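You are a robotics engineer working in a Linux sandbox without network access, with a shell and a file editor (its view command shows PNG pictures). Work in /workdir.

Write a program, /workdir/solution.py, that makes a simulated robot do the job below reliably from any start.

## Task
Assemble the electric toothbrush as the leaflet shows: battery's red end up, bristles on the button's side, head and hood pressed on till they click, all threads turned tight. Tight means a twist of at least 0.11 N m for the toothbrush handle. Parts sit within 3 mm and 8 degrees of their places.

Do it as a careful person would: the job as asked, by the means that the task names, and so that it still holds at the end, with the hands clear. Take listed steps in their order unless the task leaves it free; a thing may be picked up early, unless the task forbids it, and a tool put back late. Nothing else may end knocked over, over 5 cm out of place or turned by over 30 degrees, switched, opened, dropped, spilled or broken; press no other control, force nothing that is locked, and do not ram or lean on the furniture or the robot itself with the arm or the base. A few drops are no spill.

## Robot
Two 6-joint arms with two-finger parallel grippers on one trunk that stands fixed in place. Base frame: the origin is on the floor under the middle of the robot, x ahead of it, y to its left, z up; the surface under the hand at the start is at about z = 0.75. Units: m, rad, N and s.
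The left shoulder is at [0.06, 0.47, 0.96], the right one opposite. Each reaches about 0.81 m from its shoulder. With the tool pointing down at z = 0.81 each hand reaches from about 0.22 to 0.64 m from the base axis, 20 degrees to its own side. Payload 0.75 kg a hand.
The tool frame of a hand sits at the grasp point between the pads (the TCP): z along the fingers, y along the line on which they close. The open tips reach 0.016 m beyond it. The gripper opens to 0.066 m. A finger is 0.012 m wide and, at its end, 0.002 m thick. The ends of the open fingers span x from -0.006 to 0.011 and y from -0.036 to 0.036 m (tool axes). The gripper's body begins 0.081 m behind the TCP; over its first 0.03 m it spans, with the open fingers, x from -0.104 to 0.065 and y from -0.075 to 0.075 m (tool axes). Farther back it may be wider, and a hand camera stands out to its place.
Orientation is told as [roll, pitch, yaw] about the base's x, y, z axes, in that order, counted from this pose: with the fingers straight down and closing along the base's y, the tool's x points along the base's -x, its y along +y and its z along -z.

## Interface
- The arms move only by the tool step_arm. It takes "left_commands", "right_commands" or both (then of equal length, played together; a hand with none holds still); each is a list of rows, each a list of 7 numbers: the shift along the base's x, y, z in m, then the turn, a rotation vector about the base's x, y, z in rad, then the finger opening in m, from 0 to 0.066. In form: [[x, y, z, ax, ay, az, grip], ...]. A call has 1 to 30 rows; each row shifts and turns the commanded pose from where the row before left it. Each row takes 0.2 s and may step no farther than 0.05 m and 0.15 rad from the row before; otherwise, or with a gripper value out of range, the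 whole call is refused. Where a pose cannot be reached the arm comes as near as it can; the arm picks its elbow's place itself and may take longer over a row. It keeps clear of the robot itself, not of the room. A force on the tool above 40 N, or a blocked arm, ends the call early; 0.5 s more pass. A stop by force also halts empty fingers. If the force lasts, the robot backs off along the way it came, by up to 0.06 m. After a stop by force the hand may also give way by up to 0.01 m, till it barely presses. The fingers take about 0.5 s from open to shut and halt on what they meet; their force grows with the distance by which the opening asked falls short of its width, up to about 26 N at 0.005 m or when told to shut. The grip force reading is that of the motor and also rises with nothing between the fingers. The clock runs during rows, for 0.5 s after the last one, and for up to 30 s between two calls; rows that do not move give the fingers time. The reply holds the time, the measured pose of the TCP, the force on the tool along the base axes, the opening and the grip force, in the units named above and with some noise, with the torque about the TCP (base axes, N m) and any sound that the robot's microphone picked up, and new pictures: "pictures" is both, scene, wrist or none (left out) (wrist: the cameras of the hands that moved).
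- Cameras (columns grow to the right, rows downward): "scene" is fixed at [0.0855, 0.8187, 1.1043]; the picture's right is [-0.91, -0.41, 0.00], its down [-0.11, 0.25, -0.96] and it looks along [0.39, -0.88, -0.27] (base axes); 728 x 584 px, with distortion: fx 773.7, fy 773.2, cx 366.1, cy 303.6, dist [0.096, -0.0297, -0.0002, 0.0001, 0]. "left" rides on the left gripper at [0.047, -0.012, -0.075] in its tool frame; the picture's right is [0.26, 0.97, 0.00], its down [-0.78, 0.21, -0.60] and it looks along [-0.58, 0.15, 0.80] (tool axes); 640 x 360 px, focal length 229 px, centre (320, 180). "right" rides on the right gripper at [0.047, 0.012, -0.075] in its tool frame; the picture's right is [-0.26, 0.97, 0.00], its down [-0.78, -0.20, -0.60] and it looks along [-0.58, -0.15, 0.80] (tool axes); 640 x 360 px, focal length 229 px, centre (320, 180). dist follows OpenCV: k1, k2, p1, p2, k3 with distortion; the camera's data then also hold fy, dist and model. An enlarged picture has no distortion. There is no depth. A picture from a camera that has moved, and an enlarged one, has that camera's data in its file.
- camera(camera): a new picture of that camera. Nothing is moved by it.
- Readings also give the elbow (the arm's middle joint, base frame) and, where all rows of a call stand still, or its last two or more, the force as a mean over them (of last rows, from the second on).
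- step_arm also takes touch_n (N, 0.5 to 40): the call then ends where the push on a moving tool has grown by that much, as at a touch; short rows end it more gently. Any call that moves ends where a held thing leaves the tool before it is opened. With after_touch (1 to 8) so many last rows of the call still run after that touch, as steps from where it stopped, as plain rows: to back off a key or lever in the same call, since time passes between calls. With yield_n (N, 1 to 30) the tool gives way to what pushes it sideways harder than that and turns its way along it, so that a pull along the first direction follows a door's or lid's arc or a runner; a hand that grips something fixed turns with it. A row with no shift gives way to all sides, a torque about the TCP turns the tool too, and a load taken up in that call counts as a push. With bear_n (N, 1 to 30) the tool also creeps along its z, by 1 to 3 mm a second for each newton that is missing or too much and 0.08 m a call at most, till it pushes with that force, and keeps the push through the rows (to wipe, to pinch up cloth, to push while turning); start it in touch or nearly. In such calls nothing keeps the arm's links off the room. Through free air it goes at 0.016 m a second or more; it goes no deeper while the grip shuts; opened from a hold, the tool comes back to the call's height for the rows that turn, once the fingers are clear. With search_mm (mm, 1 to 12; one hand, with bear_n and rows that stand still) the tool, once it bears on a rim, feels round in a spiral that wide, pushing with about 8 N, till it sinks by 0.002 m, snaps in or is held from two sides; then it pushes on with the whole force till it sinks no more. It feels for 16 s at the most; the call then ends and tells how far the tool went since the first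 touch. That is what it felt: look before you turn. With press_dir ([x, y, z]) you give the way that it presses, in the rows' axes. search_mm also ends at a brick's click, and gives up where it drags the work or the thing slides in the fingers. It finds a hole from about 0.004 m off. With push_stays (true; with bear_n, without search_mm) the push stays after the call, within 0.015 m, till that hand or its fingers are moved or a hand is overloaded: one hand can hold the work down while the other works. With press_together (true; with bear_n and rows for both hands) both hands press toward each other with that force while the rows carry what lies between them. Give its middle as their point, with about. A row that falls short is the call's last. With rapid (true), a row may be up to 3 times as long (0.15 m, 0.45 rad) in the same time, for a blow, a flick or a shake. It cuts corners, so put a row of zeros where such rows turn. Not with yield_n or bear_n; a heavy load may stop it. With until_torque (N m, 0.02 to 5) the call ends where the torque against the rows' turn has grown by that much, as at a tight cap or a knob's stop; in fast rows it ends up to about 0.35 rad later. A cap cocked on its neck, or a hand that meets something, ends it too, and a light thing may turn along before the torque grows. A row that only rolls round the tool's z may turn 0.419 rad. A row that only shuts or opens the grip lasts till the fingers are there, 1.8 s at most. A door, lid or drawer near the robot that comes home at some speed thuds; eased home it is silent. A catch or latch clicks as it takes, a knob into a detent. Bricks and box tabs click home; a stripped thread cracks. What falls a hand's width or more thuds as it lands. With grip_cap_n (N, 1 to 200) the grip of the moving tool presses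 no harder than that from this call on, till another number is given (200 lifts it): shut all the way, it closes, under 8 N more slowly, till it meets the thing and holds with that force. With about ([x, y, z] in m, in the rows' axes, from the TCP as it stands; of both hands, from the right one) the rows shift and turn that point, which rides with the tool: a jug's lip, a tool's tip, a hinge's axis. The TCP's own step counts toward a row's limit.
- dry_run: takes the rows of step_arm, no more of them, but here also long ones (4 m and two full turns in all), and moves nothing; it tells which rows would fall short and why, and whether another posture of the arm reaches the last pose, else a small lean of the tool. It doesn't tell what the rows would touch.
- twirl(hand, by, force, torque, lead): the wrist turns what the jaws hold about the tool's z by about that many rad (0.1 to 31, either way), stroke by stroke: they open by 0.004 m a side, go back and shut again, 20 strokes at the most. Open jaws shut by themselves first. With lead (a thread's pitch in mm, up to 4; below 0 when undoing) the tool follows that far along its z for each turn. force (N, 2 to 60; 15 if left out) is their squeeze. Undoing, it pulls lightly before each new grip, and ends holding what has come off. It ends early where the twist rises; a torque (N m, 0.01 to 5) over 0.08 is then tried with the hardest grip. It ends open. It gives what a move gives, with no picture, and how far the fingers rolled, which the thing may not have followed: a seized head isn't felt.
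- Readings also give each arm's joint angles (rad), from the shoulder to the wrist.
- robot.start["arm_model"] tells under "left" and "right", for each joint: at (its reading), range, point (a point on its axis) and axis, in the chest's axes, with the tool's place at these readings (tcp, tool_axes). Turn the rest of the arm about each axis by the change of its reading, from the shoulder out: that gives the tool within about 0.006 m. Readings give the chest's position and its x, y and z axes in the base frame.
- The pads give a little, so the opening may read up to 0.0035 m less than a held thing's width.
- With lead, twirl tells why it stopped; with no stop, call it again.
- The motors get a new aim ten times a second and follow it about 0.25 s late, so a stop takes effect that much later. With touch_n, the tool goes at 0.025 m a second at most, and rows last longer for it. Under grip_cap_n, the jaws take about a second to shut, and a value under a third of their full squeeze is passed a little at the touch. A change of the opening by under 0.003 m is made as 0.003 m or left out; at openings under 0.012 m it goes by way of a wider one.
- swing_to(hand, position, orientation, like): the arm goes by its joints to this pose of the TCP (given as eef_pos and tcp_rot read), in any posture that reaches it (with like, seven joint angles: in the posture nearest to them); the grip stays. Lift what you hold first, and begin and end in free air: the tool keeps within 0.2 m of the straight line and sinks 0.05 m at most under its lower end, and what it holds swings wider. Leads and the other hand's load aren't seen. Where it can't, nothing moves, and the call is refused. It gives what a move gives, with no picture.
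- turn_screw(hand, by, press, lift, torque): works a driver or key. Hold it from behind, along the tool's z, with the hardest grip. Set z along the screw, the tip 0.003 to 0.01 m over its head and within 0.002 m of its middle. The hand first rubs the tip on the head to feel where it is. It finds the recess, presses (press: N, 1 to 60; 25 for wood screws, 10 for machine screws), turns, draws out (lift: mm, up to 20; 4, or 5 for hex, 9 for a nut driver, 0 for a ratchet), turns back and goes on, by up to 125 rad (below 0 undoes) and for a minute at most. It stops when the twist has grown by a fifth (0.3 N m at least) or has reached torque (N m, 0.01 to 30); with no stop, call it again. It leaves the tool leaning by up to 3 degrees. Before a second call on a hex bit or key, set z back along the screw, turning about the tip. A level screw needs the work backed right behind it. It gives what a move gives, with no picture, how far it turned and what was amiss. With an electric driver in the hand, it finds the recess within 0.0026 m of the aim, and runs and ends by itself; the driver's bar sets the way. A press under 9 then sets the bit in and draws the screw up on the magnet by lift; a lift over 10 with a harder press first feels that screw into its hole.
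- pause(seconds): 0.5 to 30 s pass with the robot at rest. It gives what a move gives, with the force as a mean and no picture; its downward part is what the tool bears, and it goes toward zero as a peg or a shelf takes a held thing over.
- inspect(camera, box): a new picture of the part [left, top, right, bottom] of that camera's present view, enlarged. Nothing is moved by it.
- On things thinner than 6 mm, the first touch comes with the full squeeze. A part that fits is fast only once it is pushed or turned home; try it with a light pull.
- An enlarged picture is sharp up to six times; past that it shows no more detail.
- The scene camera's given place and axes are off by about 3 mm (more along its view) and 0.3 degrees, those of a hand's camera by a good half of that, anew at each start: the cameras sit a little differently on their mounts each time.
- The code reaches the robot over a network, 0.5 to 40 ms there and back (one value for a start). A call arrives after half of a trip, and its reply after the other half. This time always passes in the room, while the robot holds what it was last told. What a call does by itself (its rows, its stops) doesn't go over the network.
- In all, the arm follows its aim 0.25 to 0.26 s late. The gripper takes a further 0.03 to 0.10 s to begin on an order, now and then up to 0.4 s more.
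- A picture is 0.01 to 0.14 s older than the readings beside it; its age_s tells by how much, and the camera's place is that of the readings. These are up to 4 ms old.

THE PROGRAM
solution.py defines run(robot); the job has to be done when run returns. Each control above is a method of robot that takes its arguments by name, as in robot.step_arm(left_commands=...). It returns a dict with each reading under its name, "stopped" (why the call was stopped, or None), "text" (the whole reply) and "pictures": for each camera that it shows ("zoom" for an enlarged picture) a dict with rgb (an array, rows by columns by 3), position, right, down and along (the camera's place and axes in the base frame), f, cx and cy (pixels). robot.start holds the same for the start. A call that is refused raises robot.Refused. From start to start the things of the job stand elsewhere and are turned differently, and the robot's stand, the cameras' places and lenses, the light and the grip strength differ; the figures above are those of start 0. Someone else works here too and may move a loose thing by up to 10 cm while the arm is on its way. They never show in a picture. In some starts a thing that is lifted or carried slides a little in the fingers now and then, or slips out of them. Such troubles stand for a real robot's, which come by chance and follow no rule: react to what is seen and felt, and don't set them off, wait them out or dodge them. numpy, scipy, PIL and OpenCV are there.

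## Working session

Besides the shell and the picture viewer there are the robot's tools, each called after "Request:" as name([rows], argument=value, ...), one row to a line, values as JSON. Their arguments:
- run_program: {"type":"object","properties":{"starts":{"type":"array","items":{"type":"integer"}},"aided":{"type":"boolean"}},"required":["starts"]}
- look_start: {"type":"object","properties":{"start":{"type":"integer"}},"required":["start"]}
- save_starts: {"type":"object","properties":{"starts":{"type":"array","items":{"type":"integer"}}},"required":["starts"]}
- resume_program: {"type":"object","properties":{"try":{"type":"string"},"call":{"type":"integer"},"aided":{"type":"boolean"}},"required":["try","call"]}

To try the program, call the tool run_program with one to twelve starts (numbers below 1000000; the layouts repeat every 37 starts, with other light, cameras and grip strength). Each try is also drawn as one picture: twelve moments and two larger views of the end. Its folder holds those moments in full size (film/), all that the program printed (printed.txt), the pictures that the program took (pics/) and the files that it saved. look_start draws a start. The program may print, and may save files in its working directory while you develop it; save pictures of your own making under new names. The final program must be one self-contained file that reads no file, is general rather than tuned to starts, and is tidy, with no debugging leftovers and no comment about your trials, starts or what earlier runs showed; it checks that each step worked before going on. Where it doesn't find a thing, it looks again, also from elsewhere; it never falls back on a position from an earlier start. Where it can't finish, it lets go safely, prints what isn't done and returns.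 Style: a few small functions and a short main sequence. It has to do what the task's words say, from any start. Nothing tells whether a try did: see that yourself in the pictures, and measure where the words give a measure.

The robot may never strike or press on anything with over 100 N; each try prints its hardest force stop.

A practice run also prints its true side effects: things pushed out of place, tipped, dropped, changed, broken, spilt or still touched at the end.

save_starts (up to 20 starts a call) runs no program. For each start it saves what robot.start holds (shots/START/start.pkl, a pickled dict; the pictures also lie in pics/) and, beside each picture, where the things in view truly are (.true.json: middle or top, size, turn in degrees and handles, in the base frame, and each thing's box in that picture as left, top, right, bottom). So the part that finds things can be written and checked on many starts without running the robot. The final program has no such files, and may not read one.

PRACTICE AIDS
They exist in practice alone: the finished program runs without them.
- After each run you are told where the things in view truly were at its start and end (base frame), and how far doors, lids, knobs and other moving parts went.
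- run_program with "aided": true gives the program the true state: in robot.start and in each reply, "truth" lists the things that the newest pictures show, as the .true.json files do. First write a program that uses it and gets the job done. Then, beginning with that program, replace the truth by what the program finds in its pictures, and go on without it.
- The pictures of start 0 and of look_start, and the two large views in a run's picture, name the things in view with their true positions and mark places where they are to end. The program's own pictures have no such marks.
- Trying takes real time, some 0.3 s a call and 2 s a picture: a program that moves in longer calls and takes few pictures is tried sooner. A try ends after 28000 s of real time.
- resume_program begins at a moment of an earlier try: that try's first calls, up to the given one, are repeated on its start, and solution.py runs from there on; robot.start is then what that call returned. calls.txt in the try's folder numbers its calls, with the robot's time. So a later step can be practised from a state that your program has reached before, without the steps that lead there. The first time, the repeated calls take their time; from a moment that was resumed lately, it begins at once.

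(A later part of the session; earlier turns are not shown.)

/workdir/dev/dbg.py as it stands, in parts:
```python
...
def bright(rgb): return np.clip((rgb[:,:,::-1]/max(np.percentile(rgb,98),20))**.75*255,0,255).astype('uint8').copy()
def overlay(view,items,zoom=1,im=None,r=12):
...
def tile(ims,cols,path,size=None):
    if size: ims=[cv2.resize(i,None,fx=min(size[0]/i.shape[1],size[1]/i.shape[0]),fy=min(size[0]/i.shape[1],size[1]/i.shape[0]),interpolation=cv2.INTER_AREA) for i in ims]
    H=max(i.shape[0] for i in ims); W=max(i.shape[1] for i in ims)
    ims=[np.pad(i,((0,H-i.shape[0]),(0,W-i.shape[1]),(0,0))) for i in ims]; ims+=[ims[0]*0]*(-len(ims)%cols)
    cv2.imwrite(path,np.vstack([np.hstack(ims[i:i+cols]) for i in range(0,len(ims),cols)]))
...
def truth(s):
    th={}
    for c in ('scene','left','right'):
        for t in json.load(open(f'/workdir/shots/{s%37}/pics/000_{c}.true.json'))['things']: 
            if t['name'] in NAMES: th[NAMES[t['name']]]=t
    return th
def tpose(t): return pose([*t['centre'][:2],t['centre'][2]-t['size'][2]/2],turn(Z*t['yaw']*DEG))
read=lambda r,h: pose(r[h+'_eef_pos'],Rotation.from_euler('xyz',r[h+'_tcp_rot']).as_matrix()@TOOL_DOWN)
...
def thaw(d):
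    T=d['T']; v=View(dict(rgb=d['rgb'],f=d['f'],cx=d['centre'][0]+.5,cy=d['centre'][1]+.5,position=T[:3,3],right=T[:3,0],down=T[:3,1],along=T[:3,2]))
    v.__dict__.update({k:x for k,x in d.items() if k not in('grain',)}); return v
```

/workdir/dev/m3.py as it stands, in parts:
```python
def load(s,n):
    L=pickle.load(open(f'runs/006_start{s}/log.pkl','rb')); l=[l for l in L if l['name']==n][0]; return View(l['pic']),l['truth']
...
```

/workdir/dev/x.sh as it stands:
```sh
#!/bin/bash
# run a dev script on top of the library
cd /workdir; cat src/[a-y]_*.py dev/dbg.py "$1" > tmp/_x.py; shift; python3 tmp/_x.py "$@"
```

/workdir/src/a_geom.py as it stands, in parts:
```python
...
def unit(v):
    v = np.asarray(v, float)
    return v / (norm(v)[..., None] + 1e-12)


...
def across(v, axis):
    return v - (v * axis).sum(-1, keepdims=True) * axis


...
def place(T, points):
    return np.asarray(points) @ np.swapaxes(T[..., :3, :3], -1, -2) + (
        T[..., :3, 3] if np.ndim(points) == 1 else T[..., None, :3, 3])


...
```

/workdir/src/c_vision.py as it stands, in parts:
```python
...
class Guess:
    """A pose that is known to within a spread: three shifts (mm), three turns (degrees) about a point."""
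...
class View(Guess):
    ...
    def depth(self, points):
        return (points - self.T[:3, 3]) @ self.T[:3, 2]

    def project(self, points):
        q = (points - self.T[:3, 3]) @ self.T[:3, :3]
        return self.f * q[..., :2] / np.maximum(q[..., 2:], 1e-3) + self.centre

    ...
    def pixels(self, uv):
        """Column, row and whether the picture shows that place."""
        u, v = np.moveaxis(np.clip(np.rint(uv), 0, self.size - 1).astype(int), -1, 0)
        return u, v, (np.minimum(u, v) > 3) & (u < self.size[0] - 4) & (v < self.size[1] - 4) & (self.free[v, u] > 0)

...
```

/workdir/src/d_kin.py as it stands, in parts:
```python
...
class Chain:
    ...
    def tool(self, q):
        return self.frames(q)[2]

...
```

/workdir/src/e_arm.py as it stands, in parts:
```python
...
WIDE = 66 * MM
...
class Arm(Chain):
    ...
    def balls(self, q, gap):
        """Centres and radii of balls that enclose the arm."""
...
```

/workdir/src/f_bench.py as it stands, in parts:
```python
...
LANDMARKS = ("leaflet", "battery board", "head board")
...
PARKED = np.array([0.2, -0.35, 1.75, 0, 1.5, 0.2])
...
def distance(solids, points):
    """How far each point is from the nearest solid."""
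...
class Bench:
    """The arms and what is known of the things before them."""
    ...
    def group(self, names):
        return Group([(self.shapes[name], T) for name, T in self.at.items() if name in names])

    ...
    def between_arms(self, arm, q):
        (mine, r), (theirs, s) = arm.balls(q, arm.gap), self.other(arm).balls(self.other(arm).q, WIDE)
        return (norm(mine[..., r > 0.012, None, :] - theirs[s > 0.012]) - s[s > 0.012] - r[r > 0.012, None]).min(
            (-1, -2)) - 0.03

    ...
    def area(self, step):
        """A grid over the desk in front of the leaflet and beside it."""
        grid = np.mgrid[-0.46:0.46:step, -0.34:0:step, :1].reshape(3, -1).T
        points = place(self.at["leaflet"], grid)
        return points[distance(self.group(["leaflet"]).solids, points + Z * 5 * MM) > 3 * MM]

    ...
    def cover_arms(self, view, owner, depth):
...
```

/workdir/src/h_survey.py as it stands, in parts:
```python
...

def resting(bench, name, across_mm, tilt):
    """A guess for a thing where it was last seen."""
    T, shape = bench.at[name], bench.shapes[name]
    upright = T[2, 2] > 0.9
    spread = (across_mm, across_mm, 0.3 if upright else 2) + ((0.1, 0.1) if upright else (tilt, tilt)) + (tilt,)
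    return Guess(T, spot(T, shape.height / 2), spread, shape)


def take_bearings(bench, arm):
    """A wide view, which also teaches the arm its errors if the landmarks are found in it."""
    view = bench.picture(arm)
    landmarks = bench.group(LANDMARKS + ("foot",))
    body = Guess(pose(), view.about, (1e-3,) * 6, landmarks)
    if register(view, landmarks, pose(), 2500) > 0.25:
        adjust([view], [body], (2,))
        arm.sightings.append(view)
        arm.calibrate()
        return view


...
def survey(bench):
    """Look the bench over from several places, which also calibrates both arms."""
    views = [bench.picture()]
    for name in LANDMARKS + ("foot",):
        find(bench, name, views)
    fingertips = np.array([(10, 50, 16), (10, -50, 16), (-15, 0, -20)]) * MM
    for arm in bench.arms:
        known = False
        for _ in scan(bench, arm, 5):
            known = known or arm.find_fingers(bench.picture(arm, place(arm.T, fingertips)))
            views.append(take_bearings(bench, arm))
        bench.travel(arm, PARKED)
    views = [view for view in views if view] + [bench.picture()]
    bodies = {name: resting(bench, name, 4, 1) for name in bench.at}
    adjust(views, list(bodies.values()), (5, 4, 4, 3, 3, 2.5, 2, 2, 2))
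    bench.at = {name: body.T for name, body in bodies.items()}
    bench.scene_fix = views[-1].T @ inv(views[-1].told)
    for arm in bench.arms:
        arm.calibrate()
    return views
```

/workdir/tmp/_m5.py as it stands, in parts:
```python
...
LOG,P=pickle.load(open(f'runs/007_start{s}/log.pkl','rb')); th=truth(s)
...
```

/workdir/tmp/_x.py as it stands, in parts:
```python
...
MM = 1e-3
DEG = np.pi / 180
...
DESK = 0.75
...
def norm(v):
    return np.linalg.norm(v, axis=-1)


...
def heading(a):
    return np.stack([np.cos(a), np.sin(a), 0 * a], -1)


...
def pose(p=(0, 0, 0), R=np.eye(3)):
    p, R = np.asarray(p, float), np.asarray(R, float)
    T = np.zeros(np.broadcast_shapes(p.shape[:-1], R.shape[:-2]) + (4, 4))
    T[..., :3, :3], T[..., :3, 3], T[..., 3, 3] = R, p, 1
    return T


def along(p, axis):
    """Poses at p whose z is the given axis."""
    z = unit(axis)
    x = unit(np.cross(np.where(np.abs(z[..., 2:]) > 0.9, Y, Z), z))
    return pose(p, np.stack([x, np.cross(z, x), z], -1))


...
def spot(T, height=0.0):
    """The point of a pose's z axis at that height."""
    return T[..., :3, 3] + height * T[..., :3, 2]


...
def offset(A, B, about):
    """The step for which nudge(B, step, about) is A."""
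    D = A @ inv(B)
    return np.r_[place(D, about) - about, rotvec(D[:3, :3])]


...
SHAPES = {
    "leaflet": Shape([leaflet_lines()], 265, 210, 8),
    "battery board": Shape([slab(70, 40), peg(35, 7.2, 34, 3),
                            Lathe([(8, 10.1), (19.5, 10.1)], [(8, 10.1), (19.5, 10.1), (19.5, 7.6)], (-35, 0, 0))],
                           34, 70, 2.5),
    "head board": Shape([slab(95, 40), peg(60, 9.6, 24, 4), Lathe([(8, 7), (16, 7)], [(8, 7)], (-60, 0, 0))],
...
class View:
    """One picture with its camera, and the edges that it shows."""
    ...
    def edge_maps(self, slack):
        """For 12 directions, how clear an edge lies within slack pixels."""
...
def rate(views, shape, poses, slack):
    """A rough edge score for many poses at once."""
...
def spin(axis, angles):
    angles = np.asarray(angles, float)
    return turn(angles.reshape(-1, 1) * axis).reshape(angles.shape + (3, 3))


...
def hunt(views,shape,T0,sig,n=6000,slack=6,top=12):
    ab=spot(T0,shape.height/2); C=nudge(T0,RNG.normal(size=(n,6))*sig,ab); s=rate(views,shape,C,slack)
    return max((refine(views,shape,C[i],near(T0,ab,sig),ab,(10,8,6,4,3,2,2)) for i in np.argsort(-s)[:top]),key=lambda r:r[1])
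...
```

```bash
cd /workdir && cat > dev/t.py <<'EOF'
ims=[]
for s in (0,3,5,8,11,14):
    st=pickle.load(open(f'shots/{s}/start.pkl','rb'))
    ims.append(bright(st['pictures']['scene']['rgb']))
tile(ims,3,'tmp/a.png',(600,480))
V,at=pickle.load(open('runs/012_start43/survey.pkl','rb'))
tile([bright(v['rgb']) for v in V[1:10]],3,'tmp/b.png',(600,480))
EOF
dev/x.sh dev/t.py; ls runs/*/survey.pkl
```

```text
runs/010_start37/survey.pkl
runs/011_start39/survey.pkl
runs/011_start40/survey.pkl
runs/011_start41/survey.pkl
runs/011_start44/survey.pkl
runs/011_start47/survey.pkl
runs/011_start49/survey.pkl
runs/011_start52/survey.pkl
runs/012_start42/survey.pkl
runs/012_start43/survey.pkl
runs/012_start45/survey.pkl
runs/012_start46/survey.pkl
runs/012_start48/survey.pkl
```

View /workdir/tmp/a.png

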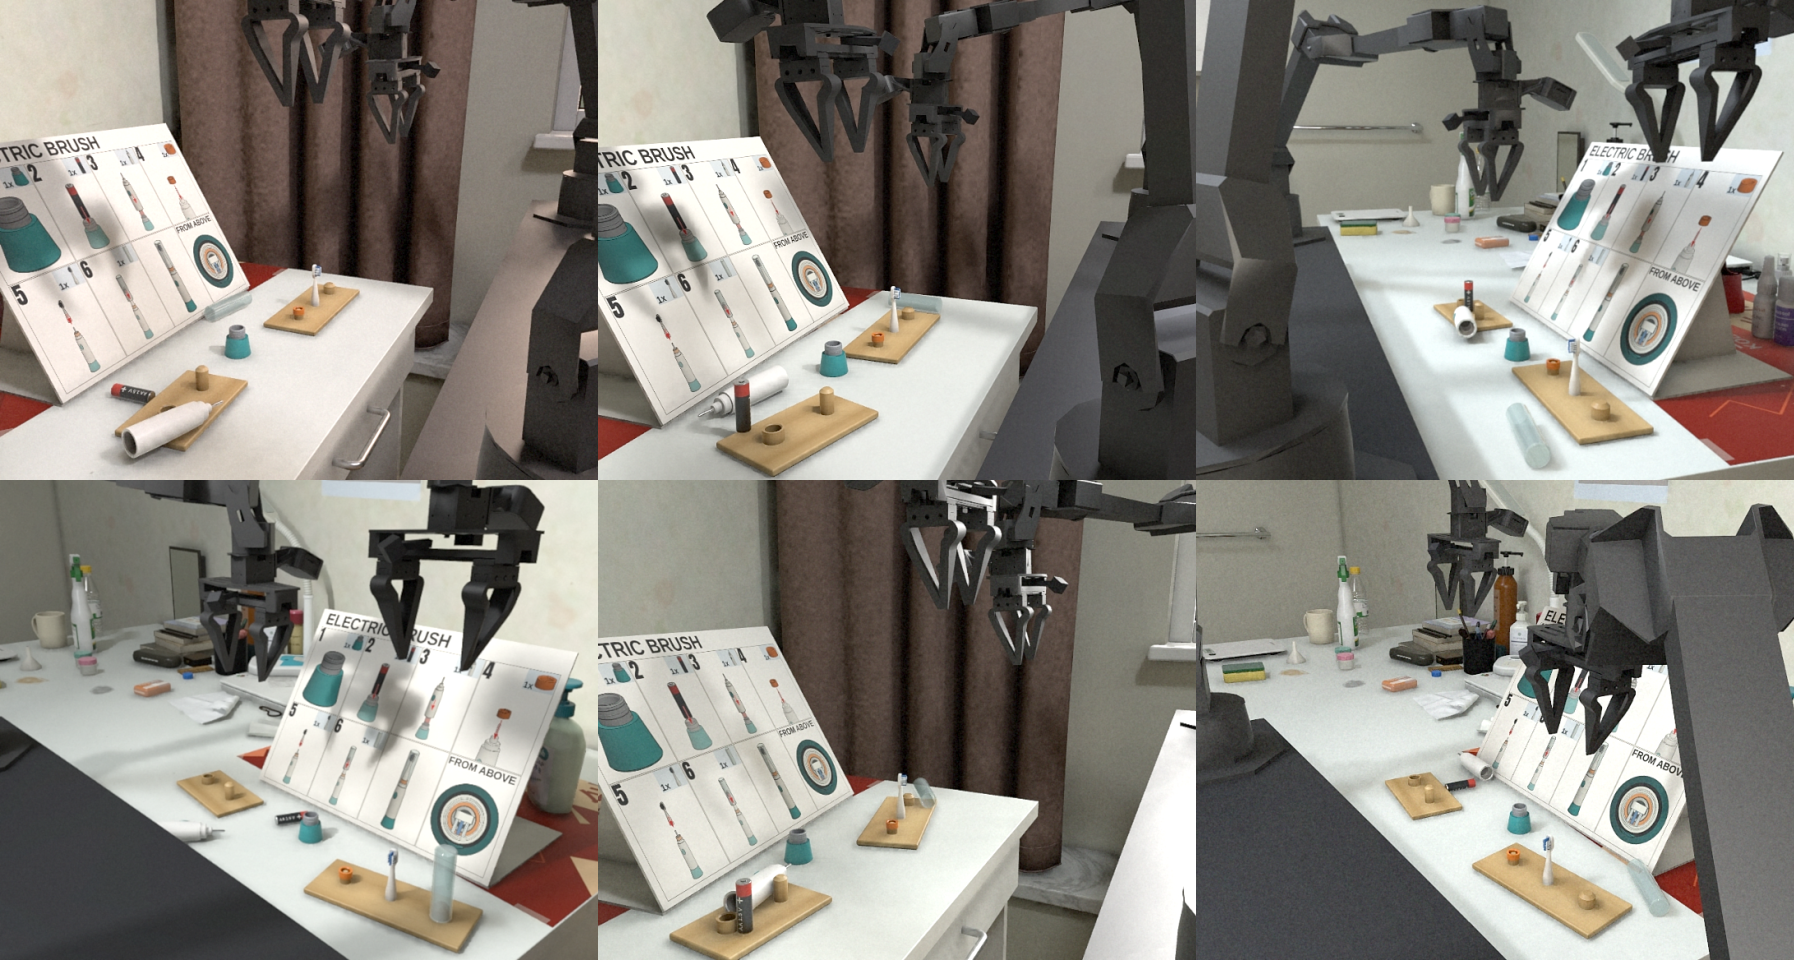

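View /workdir/tmp/b.png

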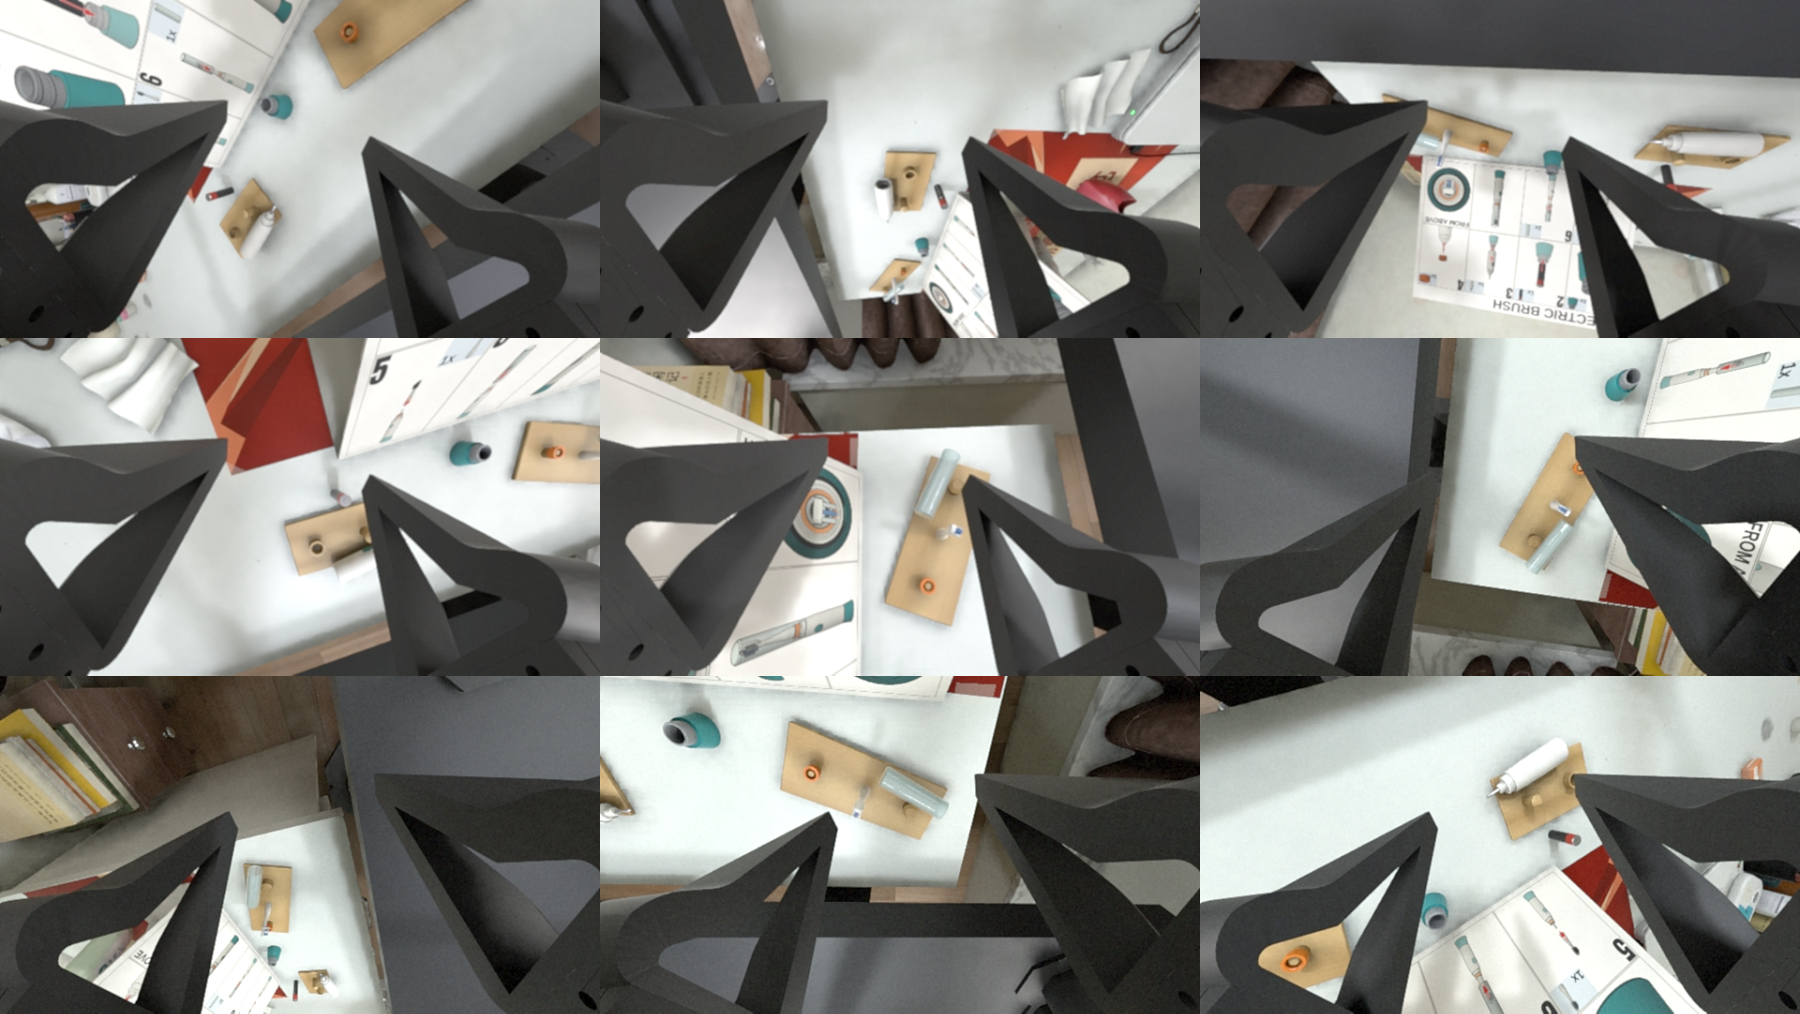

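```bash
cd /workdir && cat > dev/t.py <<'EOF'
# colour statistics at true places, scene pictures of all layouts and survey views
S={k:[] for k in ('teal','wood','orange','red','black','handle','hood','head','desk')}
def samp(v,p,k):
    u,w,ok=v.pixels(v.project(np.array(p)))
    if ok and v.depth(np.array(p))>0.05: S[k].append(v.tone[w,u])
def go(v,th):
    c=lambda n: np.array(th[n]['centre'])
    if 'foot' in th: samp(v,c('foot')-Z*.008+unit(across(v.T[:3,3]-c('foot'),Z))*.015,'teal')
    for n in ('battery board','head board'):
        if n in th:
            T=tpose(th[n])
            for p in ((0,.028,.008),(0,-.028,.008)): samp(v,place(T,np.array(p)),'wood')
    if 'ring' in th: samp(v,c('ring')+unit(across(v.T[:3,3]-c('ring'),Z))*.008,'orange')
    if 'battery' in th:
        samp(v,c('battery'),'black')
        if c('battery')[2]>.772: samp(v,c('battery')+Z*.017+unit(across(v.T[:3,3]-c('battery'),Z))*.007,'red')
    for n in ('handle','hood'):
        if n in th: samp(v,c(n),n)
    if 'head' in th: samp(v,c('head')-Z*.02,'head')
    if 'foot' in th: samp(v,c('foot')-Z*.018-X*.06,'desk')
for f in glob.glob('runs/*/survey.pkl'):
    s=int(f.split('start')[1].split('/')[0]); V,at=pickle.load(open(f,'rb'))
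    for v in V: go(thaw(v),truth(s))
for k,a in S.items():
    a=np.array(a); print(k,len(a)); print(np.percentile(a,[10,25,50,75,90],axis=0).T.round(2))
EOF
dev/x.sh dev/t.py
```

```text
teal 143
[[ 0.59  0.62  0.64  0.68  0.72]
 [-0.35 -0.32 -0.3  -0.27 -0.22]
 [-0.02 -0.    0.01  0.02  0.03]]
wood 484
[[0.72 0.78 0.81 0.86 0.9 ]
 [0.02 0.09 0.11 0.13 0.16]
 [0.05 0.12 0.15 0.17 0.18]]
orange 140
[[0.54 0.59 0.65 0.71 0.75]
 [0.14 0.22 0.28 0.32 0.35]
 [0.14 0.18 0.21 0.24 0.26]]
red 97
[[0.56 0.6  0.65 0.7  0.76]
 [0.14 0.3  0.38 0.43 0.47]
 [0.01 0.03 0.04 0.05 0.06]]
black 118
[[ 0.47  0.49  0.51  0.58  0.73]
 [-0.01 -0.01  0.01  0.03  0.09]
 [-0.    0.01  0.02  0.03  0.04]]
handle 112
[[ 0.88  0.98  1.04  1.09  1.14]
 [-0.03 -0.01  0.    0.03  0.05]
 [-0.01  0.01  0.02  0.04  0.05]]
hood 112
[[ 0.77  0.82  0.89  0.99  1.06]
 [-0.07 -0.06 -0.04 -0.03 -0.01]
 [-0.01  0.01  0.03  0.04  0.05]]
head 124
[[ 0.77  0.81  0.86  0.94  0.99]
 [-0.01  0.02  0.04  0.06  0.08]
 [ 0.01  0.04  0.05  0.07  0.09]]
desk 142
[[ 0.96  1.    1.02  1.04  1.07]
 [-0.04 -0.03 -0.01  0.    0.03]
 [-0.01  0.01  0.03  0.04  0.05]]
```

```bash
cd /workdir && cat > src/g_find.py <<'EOF'


# ----------------------------------------------------------- finding things

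TEAL, WOOD, ORANGE, RED = (0.64, -0.3, 0.01), (0.81, 0.11, 0.15), (0.65, 0.28, 0.21), (0.65, 0.38, 0.04)
BLACK, WHITE, GLASS = (0.48, 0.01, 0.02), (1, 0.01, 0.03), (0.89, -0.04, 0.03)
# Where a thing has which tone: a point (mm), how far out from it toward the eye, and the tone.
SWATCHES = {
    "leaflet": [((x, -94 + up / 2, 3 + up * 0.87), 0, WHITE) for x in (-190, -95, 95, 190) for up in (20, 130)],
    "battery board": [((x, y, 8), 0, WOOD) for x in (-55, 0, 55) for y in (-25, 25)],
    "head board": [((x, y, 8), 0, WOOD) for x in (-80, -25, 25, 80) for y in (-25, 25)],
    "foot": [((0, 0, z), 15.5, TEAL) for z in (8, 16)],
    "battery": [((0, 0, 8), 7, BLACK), ((0, 0, 24), 7, BLACK), ((0, 0, 41), 7, RED), ((0, 0, 45), 7, RED)],
    "handle": [((0, 0, z), 13, WHITE) for z in (10, 35, 68)],
    "ring": [((0, 0, z), 8, ORANGE) for z in (3, 6)],
    "head": [((0, 0, z), 4, (0.9, 0.03, 0.04)) for z in (8, 20)],
    "hood": [((0, 0, z), 12, GLASS) for z in (12, 42, 72)],
}
HOMES = {"battery": ("battery board", (-35, 0, 8)), "handle": ("battery board", (35, 0, 8)),
         "ring": ("head board", (-60, 0, 16)), "head": ("head board", (0, 0, 8)), "hood": ("head board", (60, 0, 8))}


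def likeness(views, name, poses):
    """How well the pictures' colours suit the thing at each pose, from 0 to 1."""
    total = count = 0
    for view in views:
        for point, radius, tone in SWATCHES[name]:
            point = place(poses, np.array(point) * MM)
            point = point + radius * MM * unit(across(view.T[:3, 3] - point, poses[:, :3, 2]))
            u, v, seen = view.pixels(view.project(point))
            total = total + seen * np.exp(-0.5 * norm((view.tone[v, u] - tone) / (0.22, 0.09, 0.07)) ** 2)
            count = count + seen
    return total / (count + 0.5)


def ground(bench, points):
    """The points set down on the desk, or on the board that is there."""
    planks = [bench.group([name]).solids[0] for name in LANDMARKS[1:] if name in bench.at]
    flat = points * (1, 1, 0) + Z * DESK
    return flat + Z * 8 * MM * (distance(planks, flat + Z * 7 * MM) < MM)[..., None]


def standing(bench, name, points):
    if name == "leaflet":
        return pose(points[:, None], spin(Z, np.arange(-114, -65, 3) * DEG)).reshape(-1, 4, 4)
    if name in LANDMARKS:
        return pose(points[:, None], spin(Z, np.arange(0, 360, 6) * DEG)).reshape(-1, 4, 4)
    homes = [bench.at[board] @ pose(np.array(point) * MM) for board, point in HOMES.values() if board in bench.at]
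    return np.concatenate([pose(ground(bench, points)), np.reshape(homes, (-1, 4, 4))])


def lying(bench, name, points):
    shape = SHAPES[name]
    half = heading(np.arange(0, 360, 10) * DEG) * shape.height / 2
    middle = ground(bench, points)[:, None]
    a, b = (ground(bench, middle + side * half) for side in (-1, 1))
    for end in (a, b):
        end[..., 2] = np.maximum(end[..., 2], middle[..., 2]) + shape.radius
    return along(a, b - a).reshape(-1, 4, 4)


def busy(views, points, radius):
    """How much edge the views show round each point."""
    total = count = 0
    for view in views:
        edges = view.edge_maps(6).max(0).astype(np.float32)
        u, v, seen = view.pixels(view.project(points))
        size = int(2 * radius * view.f / max(np.median(view.depth(points)), 0.1)) + 1
        total, count = total + cv2.blur(edges, (size, size))[v, u] * seen, count + seen
    return total / (count + 0.5)


def best_of(poses, scores, count):
    return poses[np.argsort(-scores)[:count]]


def candidates(bench, name, views, points):
    """The likeliest few poses of a thing over these points of the desk."""
    shape = SHAPES[name]
    poses = standing(bench, name, points)
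    if name in ("battery", "handle", "head", "hood"):
        lively = busy(views, ground(bench, points) + Z * shape.radius, 1.3 * shape.radius)
        poses = np.concatenate([poses, lying(bench, name, best_of(points, lively, 2500))])
    taken = bench.group(set(bench.at) - {name} - (set() if name in LANDMARKS else set(LANDMARKS[1:]))).solids
    poses = poses[distance(taken, spot(poses, min(shape.height / 2, 0.04))) > 4 * MM]
    poses = best_of(poses, likeness(views, name, poses), max(len(poses) // 3, 500) if name in ("handle", "head", "hood", "leaflet") else len(poses) // 20 + 200)
    poses = best_of(poses, rate(views, shape, poses, 8) * np.sqrt(likeness(views, name, poses)), 600)
    while len(poses):
        yield poses[0]
        marks = [(0, 0, 0), (0, 0, shape.height), (shape.radius * (name in LANDMARKS), 0, 0)]
        poses = poses[norm(place(poses, marks) - place(poses[0], marks)).max(1) > max(12 * MM, shape.radius / 4)]


def resting(bench, name, T, across_mm, tilt):
    """A guess for a thing that rests near a pose."""
    shape = bench.shapes[name]
    if T[2, 2] > 0.9:
        return Guess(T, spot(T), (across_mm, across_mm, 0.3, 0.1, 0.1, tilt), shape)
    return Guess(T, spot(T, shape.height / 2), (across_mm, across_mm, 3, tilt, tilt, tilt), shape)


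def find(bench, name, views, points):
    """The pose at which the views best show a thing, and a score from 0 to 1."""
    results = [(0, pose())]
    for _, T in zip(range(10), candidates(bench, name, views, points)):
        body = resting(bench, name, T, 5, 2 if name in LANDMARKS else 6)
        support = hunt(views, body, 300, 1, 5)
        results.append((support * np.sqrt(likeness(views, name, body.T[None])[0]), body.T))
    results.sort(key=lambda result: -result[0]); bench.dbg=results
    return results[0]
EOF
python3 - <<'EOF'
import re
s=open('/workdir/src/h_survey.py').read()
a=s.index('def resting'); b=s.index('def take_bearings')
s=s[:a]+s[b:]
s=s.replace('resting(bench, name, 4, 1) for name in bench.at','resting(bench, name, T, 4, 1) for name, T in bench.at.items()')
open('/workdir/src/h_survey.py','w').write(s)
EOF
cat > dev/t.py <<'EOF'
class R:
    Refused=KeyError
def grid(x0,x1,y0,y1,s): return np.mgrid[x0:x1:s,y0:y1:s,:1].reshape(3,-1).T+Z*DESK
for s in range(int(sys.argv[1]),37,2):
    r=R(); r.start=pickle.load(open(f'shots/{s}/start.pkl','rb')); b=Bench(r); th=truth(s)
    v=View(r.start['pictures']['scene']); b.cover_arms(v,None,np.inf); t0=time.time(); out=f'{s:2d}'
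    for n,pts in (('leaflet',grid(.42,.8,-.3,.4,.011)),('head board',grid(.15,.7,-.5,.55,.008)),('battery board',grid(.15,.7,-.5,.55,.008)),('foot',grid(.15,.7,-.5,.55,.004))):
        sc,T=find(b,n,[v],pts); b.at[n]=T
        if n in th:
            e=offset(T,tpose(th[n]),T[:3,3]); bad=norm(e[:3])>.015 or (n!='foot' and abs(e[5])>.1)
            out+=f' | {sc:.2f}/{b.dbg[1][0]:.2f} {norm(e[:3])*1e3:3.0f} {0 if n=="foot" else e[5]/DEG:4.0f}{"X" if bad else " "}'
        else: out+=f' | {sc:.2f} none'
    print(out,round(time.time()-t0))
EOF
cat src/[a-y]_*.py dev/dbg.py dev/t.py > tmp/_x.py; export OMP_NUM_THREADS=1; (python3 tmp/_x.py 0 > tmp/o0 2>&1 & python3 tmp/_x.py 1 > tmp/o1 2>&1; wait); sort -n tmp/o0 tmp/o1
```

```text
 0 | 0.34/0.29 105    0X | 0.56/0.55   7    0  | 0.32/0.32   6    1  | 0.51/0.51   7    0  6
 1 | 0.51/0.31   2    0  | 0.49/0.39   1    0  | 0.53/0.53   1    0  | 0.56/0.56   1    0  6
 2 | 0.40/0.34   4   -0  | 0.46/0.46   6    1  | 0.49/0.49   6    1  | 0.51/0.51   6    0  5
 3 | 0.35/0.29   8   -1  | 0.41/0.40  15    0  | 0.45/0.41   9    0  | 0.46/0.46  13    0  6
 4 | 0.41/0.38   5   -0  | 0.45/0.40   5   -0  | 0.39/0.39   9   -0  | 0.50/0.50   7    0  6
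 5 | 0.44/0.25   5    0  | 0.43/0.41   6    0  | 0.39/0.39  13   -1  | 0.50/0.50   9    0  5
 6 | 0.43/0.32   6    0  | 0.36/0.35   7   -0  | 0.39/0.39   6    0  | 0.50/0.50   7    0  5
 7 | 0.40/0.35   2   -0  | 0.59/0.59   1   -0  | 0.46/0.46   3    1  | 0.52/0.52   2    0  5
 8 | 0.46/0.28   8    0  | 0.43/0.40   4   -0  | 0.55/0.54   6    0  | 0.48/0.47   6    0  5
 9 | 0.40/0.24  11    1  | 0.47/0.43   7    1  | 0.35/0.30  11   -2  | 0.49/0.49   9    0  5
10 | 0.45/0.26   5   -0  | 0.42/0.34   3   -0  | 0.48/0.48   7   -0  | 0.50/0.50   5    0  6
11 | 0.37/0.35   8   -1  | 0.58/0.57   1   -1  | 0.47/0.46   0   -0  | 0.48/0.48   0    0  6
12 | 0.43/0.38  23   -1X | 0.35/0.32   9   -1  | 0.27/0.27  54  -92X | 0.42/0.41  13    0  6
13 | 0.34/0.28   6    0  | 0.38/0.37   7   -0  | 0.32/0.32   7    0  | 0.49/0.49   7    0  6
14 | 0.30/0.22  13   -1  | 0.46/0.41   5   -0  | 0.52/0.51   6    0  | 0.53/0.53   6    0  6
15 | 0.43/0.38   3   -0  | 0.45/0.34   3    0  | 0.14/0.11 384 -104X | 0.47/0.47   3    0  5
16 | 0.36/0.33 112   -1X | 0.30/0.24   6   -1  | 0.34/0.32   7    1  | 0.43/0.43   6    0  6
17 | 0.40/0.37 356  -30X | 0.46/0.46   8   -0  | 0.32/0.29  14   -0  | 0.49/0.49   9    0  6
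18 | 0.44/0.37   6   -0  | 0.60/0.52   8    0  | 0.35/0.31   7    2  | 0.47/0.47   8    0  6
19 | 0.37/0.34   5    0  | 0.38/0.31   2   -0  | 0.43/0.42   1   -1  | 0.54/0.54   3    0  6
20 | 0.34/0.27   8    1  | 0.54/0.50   4    0  | 0.47/0.46   5    1  | 0.54/0.54   5    0  5
21 | 0.38/0.35   5   -0  | 0.46/0.39   1   -1  | 0.58/0.58   1   -0  | 0.46/0.46   1    0  5
22 | 0.46/0.35   4    1  | 0.60/0.58   7    0  | 0.28/0.21   4   -0  | 0.49/0.49   5    0  5
23 | 0.32/0.26  11   -1  | 0.37/0.37   7   -0  | 0.29/0.21   4    1  | 0.40/0.40   5    0  5
24 | 0.49/0.34   4   -1  | 0.56/0.49   2   -0  | 0.54/0.53   2   -0  | 0.53/0.53   3    0  5
25 | 0.38/0.34  18   -1X | 0.52/0.52  12   -1  | 0.42/0.32  11   -0  | 0.47/0.47  11    0  6
26 | 0.51/0.38   9    1  | 0.46/0.45   6    0  | 0.42/0.42   6    0  | 0.49/0.49   6    0  6
27 | 0.36/0.32 119   -1X | 0.37/0.35  14   -0  | 0.32/0.30  78 -178X | 0.46/0.46  14    0  6
28 | 0.37/0.37 109   -0X | 0.43/0.38   5    1  | 0.48/0.48   7    1  | 0.53/0.53   6    0  6
29 | 0.41/0.38  10    1  | 0.40/0.38   5   -0  | 0.40/0.38   7   -0  | 0.56/0.56   7    0  5
30 | 0.39/0.36 100   -1X | 0.49/0.48   5    0  | 0.45/0.45   8   -0  | 0.54/0.54   7    0  5
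31 | 0.33/0.27  12    0  | 0.25/0.21   2    0  | 0.38/0.37   5    1  | 0.51/0.51   4    0  6
32 | 0.30/0.28  13    1  | 0.41/0.39   7    0  | 0.35/0.27   2    0  | 0.45/0.44   5    0  5
33 | 0.37/0.34   9    0  | 0.52/0.45   4    0  | 0.54/0.54   5   -0  | 0.51/0.51   4    0  6
34 | 0.47/0.34   6    1  | 0.52/0.44   8   -1  | 0.62/0.62   7   -1  | 0.53/0.53   7    0  5
35 | 0.39/0.27  15    2X | 0.59/0.53   9    0  | 0.44/0.33  14    0  | 0.49/0.49  13    0  6
36 | 0.33/0.31   7    1  | 0.56/0.54   7    0  | 0.63/0.63  10    1  | 0.53/0.53   9    0  5
```

```bash
cd /workdir && cat > dev/t.py <<'EOF'
ims=[]
for s in (12,15,27,17):
    st=pickle.load(open(f'shots/{s}/start.pkl','rb')); v=View(st['pictures']['scene']); th=truth(s)
    ims.append(overlay(v,[(SHAPES[n],tpose(th[n])) for n in ('battery board','leaflet') if n in th]))
for s in (1,34):
    st=pickle.load(open(f'shots/{s}/start.pkl','rb')); v=View(st['pictures']['scene']); th=truth(s); T=tpose(th['leaflet'])
    b=Guess(T,spot(T),(5,5,.3,.1,.1,1),SHAPES['leaflet']); hunt([v],b)
    up,x=np.mgrid[310:-10:-1,-220:220]; P=np.stack([x,-94.3+up*.5,2.7+up*.866],-1)*MM
    uv=v.project(place(b.T,P.reshape(-1,3))).reshape(320,440,2).astype('f4')
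    im=cv2.remap(bright(v.rgb),uv,None,1); tn=cv2.remap(v.tone,uv,None,1)
    for (a,c) in ((-150,175),(-150,160),(150,25),(150,97),(115,60),(185,60)): print(a,c,tn[310-c,a+220]); cv2.circle(im,(a+220,310-c),2,(0,0,255),-1)
    ims.append(im)
tile(ims,3,'tmp/a.png',(560,450))
EOF
dev/x.sh dev/t.py
```

```text
-150 175 [ 0.634 -0.307  0.011]
-150 160 [ 0.633 -0.305  0.009]
150 25 [ 0.559 -0.164  0.006]
150 97 [ 0.556 -0.007  0.021]
115 60 [ 0.468 -0.046  0.006]
185 60 [ 0.506 -0.102  0.007]
-150 175 [ 0.647 -0.301  0.008]
-150 160 [ 0.642 -0.296  0.006]
150 25 [ 0.551 -0.159  0.002]
150 97 [ 0.473 -0.012  0.008]
115 60 [ 0.463 -0.037  0.002]
185 60 [ 0.482 -0.076  0.003]
```

View /workdir/tmp/a.png

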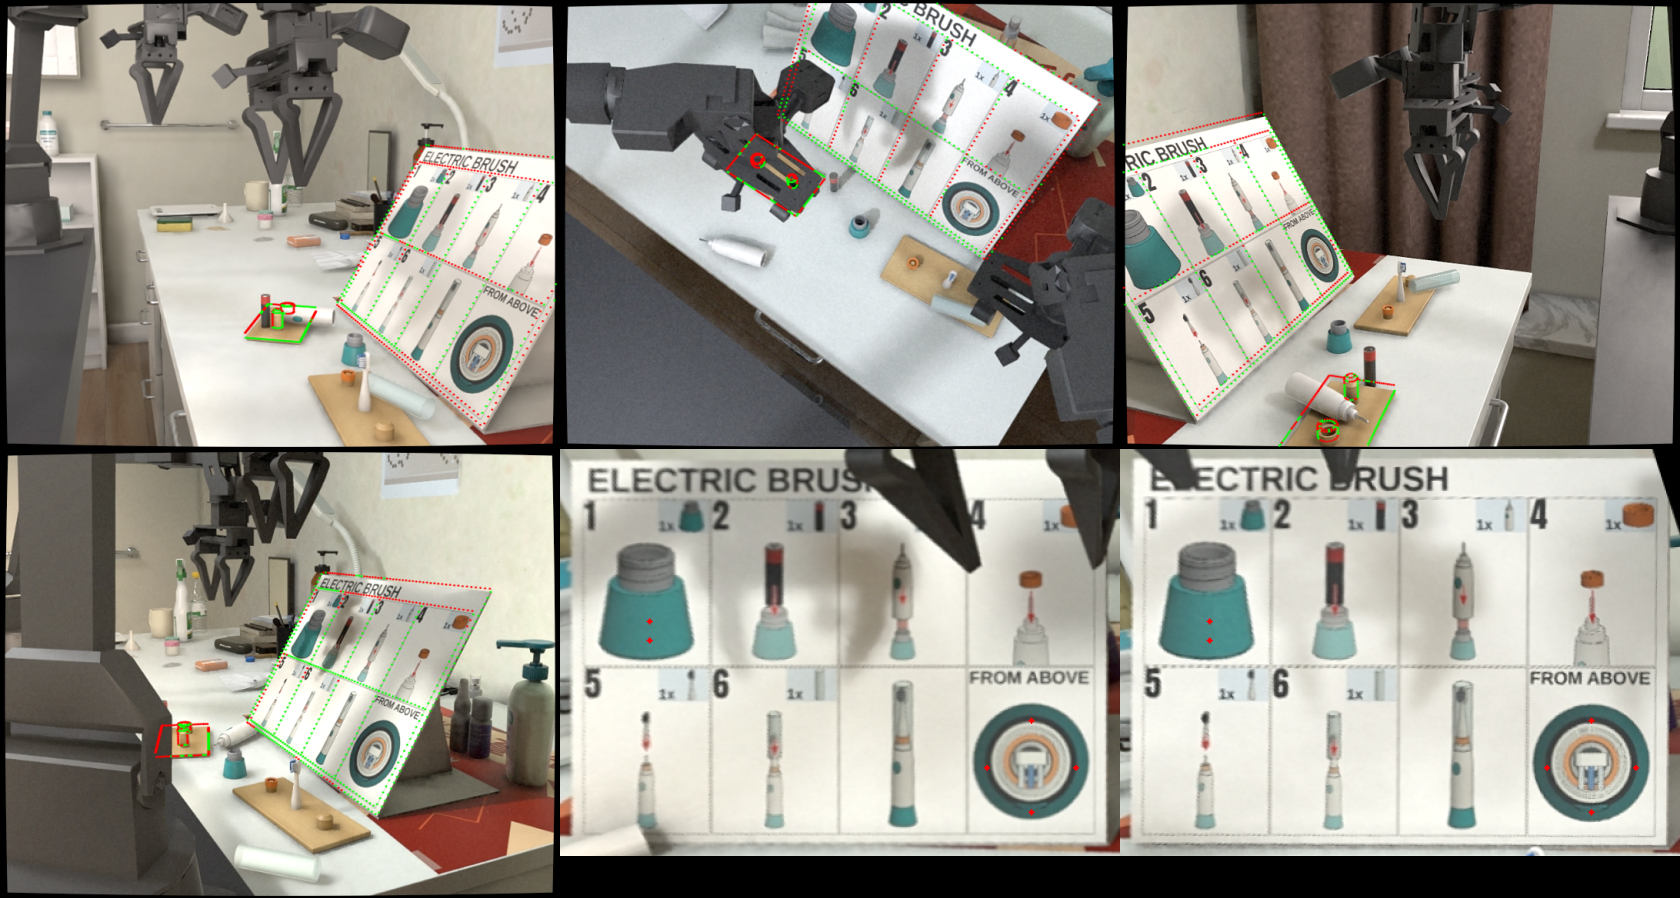

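```bash
cd /workdir && python3 - <<'EOF'
s=open('src/g_find.py').read()
s=s.replace('''    "leaflet": [((x, -94 + up / 2, 3 + up * 0.87), 0, WHITE) for x in (-190, -95, 95, 190) for up in (20, 130)],
''','''    "leaflet": [((x, -94 + up / 2, 3 + up * 0.866), 0, tone) for x, up, tone in (
        (-165, 165, TEAL), (-135, 165, TEAL), (-150, 190, TEAL), (109, 63, PINE), (191, 63, PINE), (150, 22, PINE),
        (150, 104, PINE), (-180, 50, WHITE), (-80, 50, WHITE), (20, 160, WHITE), (120, 220, WHITE))],
''')
s=s.replace('''BLACK, WHITE, GLASS = (0.48, 0.01, 0.02),''','''PINE, BLACK, WHITE, GLASS = (0.55, -0.17, 0), (0.48, 0.01, 0.02),''')
s=s.replace('if name in ("handle", "head", "hood", "leaflet")','if name in ("handle", "head", "hood")')
open('src/g_find.py','w').write(s)
EOF
cat > dev/t1.py <<'EOF'
class R:
    Refused=KeyError
def grid(x0,x1,y0,y1,s): return np.mgrid[x0:x1:s,y0:y1:s,:1].reshape(3,-1).T+Z*DESK
for s in range(int(sys.argv[1]),37,2):
    r=R(); r.start=pickle.load(open(f'shots/{s}/start.pkl','rb')); b=Bench(r); th=truth(s)
    v=View(r.start['pictures']['scene']); b.cover_arms(v,None,np.inf); t0=time.time(); out=f'{s:2d}'
    for n,pts in (('leaflet',grid(.42,.8,-.3,.4,.011)),):
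        sc,T=find(b,n,[v],pts); b.at[n]=T
        e=offset(T,tpose(th[n]),T[:3,3]); bad=norm(e[:3])>.03
        print(f'{s} {sc:.2f} {norm(e[:3])*1e3:.0f}{"X" if bad else ""}',end=' | ')
EOF
cat > dev/p.sh <<'EOF'
#!/bin/bash
cd /workdir; cat src/[a-y]_*.py dev/dbg.py "$1" > tmp/_x.py; shift; export OMP_NUM_THREADS=1 OPENBLAS_NUM_THREADS=1
(python3 tmp/_x.py 0 "$@" > tmp/o0 2>&1 & python3 tmp/_x.py 1 "$@" > tmp/o1 2>&1; wait); cat tmp/o0 tmp/o1
EOF
chmod +x dev/p.sh; dev/p.sh dev/t1.py
cat > dev/t2.py <<'EOF'
class R:
    Refused=KeyError
ims=[]
for f in sorted(glob.glob('runs/*/survey.pkl'))[int(sys.argv[1])::2]:
    s=int(f.split('start')[1].split('/')[0]); V,at=pickle.load(open(f,'rb')); V=[thaw(v) for v in V[1:]]
    r=R(); r.start=pickle.load(open(f'shots/{s%37}/start.pkl','rb')); b=Bench(r); th=truth(s); b.at=dict(at); t0=time.time(); out=f'{s:2d}'
    for n in ('ring','head','battery','handle','hood'):
        sc,T=find(b,n,V,b.area(.005)); b.at[n]=T; c=spot(T,SHAPES[n].height/2)
        other=[x for x,U in b.dbg if norm(spot(U,SHAPES[n].height/2)-c)>.025]+[0]
        flip=[x for x,U in b.dbg if norm(spot(U,SHAPES[n].height/2)-c)<.025 and U[:3,2]@T[:3,2]<-.8]+[0]
        e=norm(c-th[n]['centre']) if n in th else 0
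        out+=f' | {sc:.2f}/{other[0]:.2f}/{flip[0]:.2f} {e*1e3:3.0f}{"X" if e>.012 else " "}'
    print(out,round(time.time()-t0))
    pickle.dump(b.at,open(f'tmp/at{s}.pkl','wb'))
EOF
dev/p.sh dev/t2.py
```

```text
0 0.41 5 | 2 0.33 5 | 4 0.45 5 | 6 0.51 6 | 8 0.44 7 | 10 0.48 5 | 12 0.44 8 | 14 0.39 5 | 16 0.39 14 | 18 0.51 8 | 20 0.41 8 | 22 0.48 4 | 24 0.53 4 | 26 0.57 9 | 28 0.36 10 | 30 0.41 7 | 32 0.30 8 | 34 0.53 6 | 36 0.45 15 | 1 0.54 2 | 3 0.31 10 | 5 0.37 13 | 7 0.43 4 | 9 0.44 12 | 11 0.40 8 | 13 0.39 5 | 15 0.49 3 | 17 0.42 2 | 19 0.50 9 | 21 0.50 3 | 23 0.38 11 | 25 0.38 18 | 27 0.34 23 | 29 0.50 9 | 31 0.41 10 | 33 0.54 5 | 35 0.44 15 | 37 | 0.39/0.18/0.00   3  | 0.35/0.32/0.31 197X | 0.58/0.22/0.31   2  | 0.44/0.31/0.00   2  | 0.33/0.31/0.32   3  28
40 | 0.51/0.24/0.00   5  | 0.41/0.23/0.30 261X | 0.67/0.25/0.00   5  | 0.47/0.38/0.35   5  | 0.50/0.35/0.49   6  33
44 | 0.45/0.17/0.00   3  | 0.42/0.35/0.00 276X | 0.65/0.17/0.00   3  | 0.50/0.42/0.00   4  | 0.42/0.39/0.00   3  29
49 | 0.56/0.11/0.00   6  | 0.54/0.38/0.00   5  | 0.58/0.26/0.00   4  | 0.55/0.39/0.00   5  | 0.50/0.00/0.48   6  32
42 | 0.46/0.13/0.00   3  | 0.51/0.29/0.00   4  | 0.49/0.21/0.00   4  | 0.49/0.33/0.00   4  | 0.31/0.28/0.29 141X 33
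45 | 0.54/0.14/0.00   8  | 0.60/0.29/0.00   7  | 0.51/0.25/0.29   8  | 0.45/0.35/0.29   9  | 0.51/0.27/0.00   7  32
48 | 0.53/0.09/0.00   3  | 0.57/0.31/0.00   3  | 0.62/0.25/0.00   3  | 0.42/0.36/0.00   3  | 0.44/0.25/0.44   2  33
39 | 0.49/0.17/0.00   2  | 0.34/0.31/0.00 104X | 0.60/0.21/0.00   3  | 0.46/0.41/0.00   3  | 0.51/0.34/0.50   2  32
41 | 0.40/0.17/0.00   3  | 0.33/0.30/0.32 432X | 0.53/0.14/0.00   5  | 0.46/0.32/0.00   7  | 0.60/0.00/0.56   6  32
47 | 0.40/0.17/0.00   5  | 0.29/0.26/0.00 191X | 0.54/0.18/0.00   6  | 0.37/0.27/0.00   7  | 0.39/0.00/0.39   6  32
52 | 0.45/0.26/0.00   6  | 0.36/0.34/0.00  86X | 0.55/0.24/0.00   6  | 0.48/0.35/0.29   5  | 0.48/0.20/0.48   5  32
43 | 0.53/0.17/0.00   8  | 0.31/0.31/0.00 384X | 0.56/0.20/0.00   8  | 0.50/0.39/0.00   9  | 0.49/0.00/0.49   8  32
46 | 0.42/0.17/0.00   6  | 0.37/0.27/0.35 352X | 0.48/0.25/0.00   6  | 0.42/0.37/0.00   8  | 0.47/0.28/0.46   5  31
```

```bash
cd /workdir && cat > dev/t.py <<'EOF'
class R:
    Refused=KeyError
r=R(); r.start=pickle.load(open(f'shots/11/start.pkl','rb')); b=Bench(r)
print(b.arms[1].reading[:3,3], b.between_arms(b.arms[0],np.array([1.22,0.52,1.3,-0.46,1.12,1.06]))+.03)
for q in ([2.05,-1.01,2.76,-0.44,1.57,1.03],[0.3,-1.12,2.76,-0.14,1.29,-0.82],[-1.28,-0.82,2.8,0.74,1.11,2.76],[0.46,-0.39,2.54,-0.61,0.96,-0.25],PARKED):
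    c,rr=b.arms[0].balls(np.array(q),WIDE); print((norm((c-b.arms[0].shoulder)[:,:2])-rr)[c[:,2]<1.1].min(initial=9), b.arms[0].tool(np.array(q))[:3,3])
EOF
dev/x.sh dev/t.py; grep -n "" runs/012_start48/calls.txt | head -8 | cut -c1-250; python3 - <<'EOF'
import json
print(json.load(open('/workdir/shots/0/pics/000_scene.true.json'))['things'][:2])
EOF
```

```text
[ 0.35  -0.042  0.991] -0.04660404316467244
0.0021459460113688877 [0.117 0.395 0.939]
0.005965436644045599 [0.161 0.467 0.93 ]
0.021462267263999454 [0.211 0.556 0.932]
0.1378735600961414 [0.294 0.459 0.921]
9.0 [0.351 0.411 1.119]
1:1 0.1 s camera
2:2 2.8 s swing_to
3:3 2.8 s inspect
4:4 3.0 s camera
5:5 5.0 s swing_to
6:6 6.1 s swing_to
7:7 6.2 s camera
8:8 9.6 s swing_to
[{'name': 'toothbrush foot', 'centre': [0.464, 0.158, 0.768], 'size': [0.035, 0.035, 0.036], 'yaw': -78.0, 'tilt': 0, 'foot_top_z': [0.75, 0.786], 'box': [273, 395, 306, 437]}, {'name': 'toothbrush battery', 'centre': [0.513, 0.306, 0.757], 'size': [0.014, 0.014, 0.05], 'yaw': -89.0, 'tilt': 90, 'foot_top_z': [0.747, 0.767], 'box': [134, 465, 189, 491]}]
```

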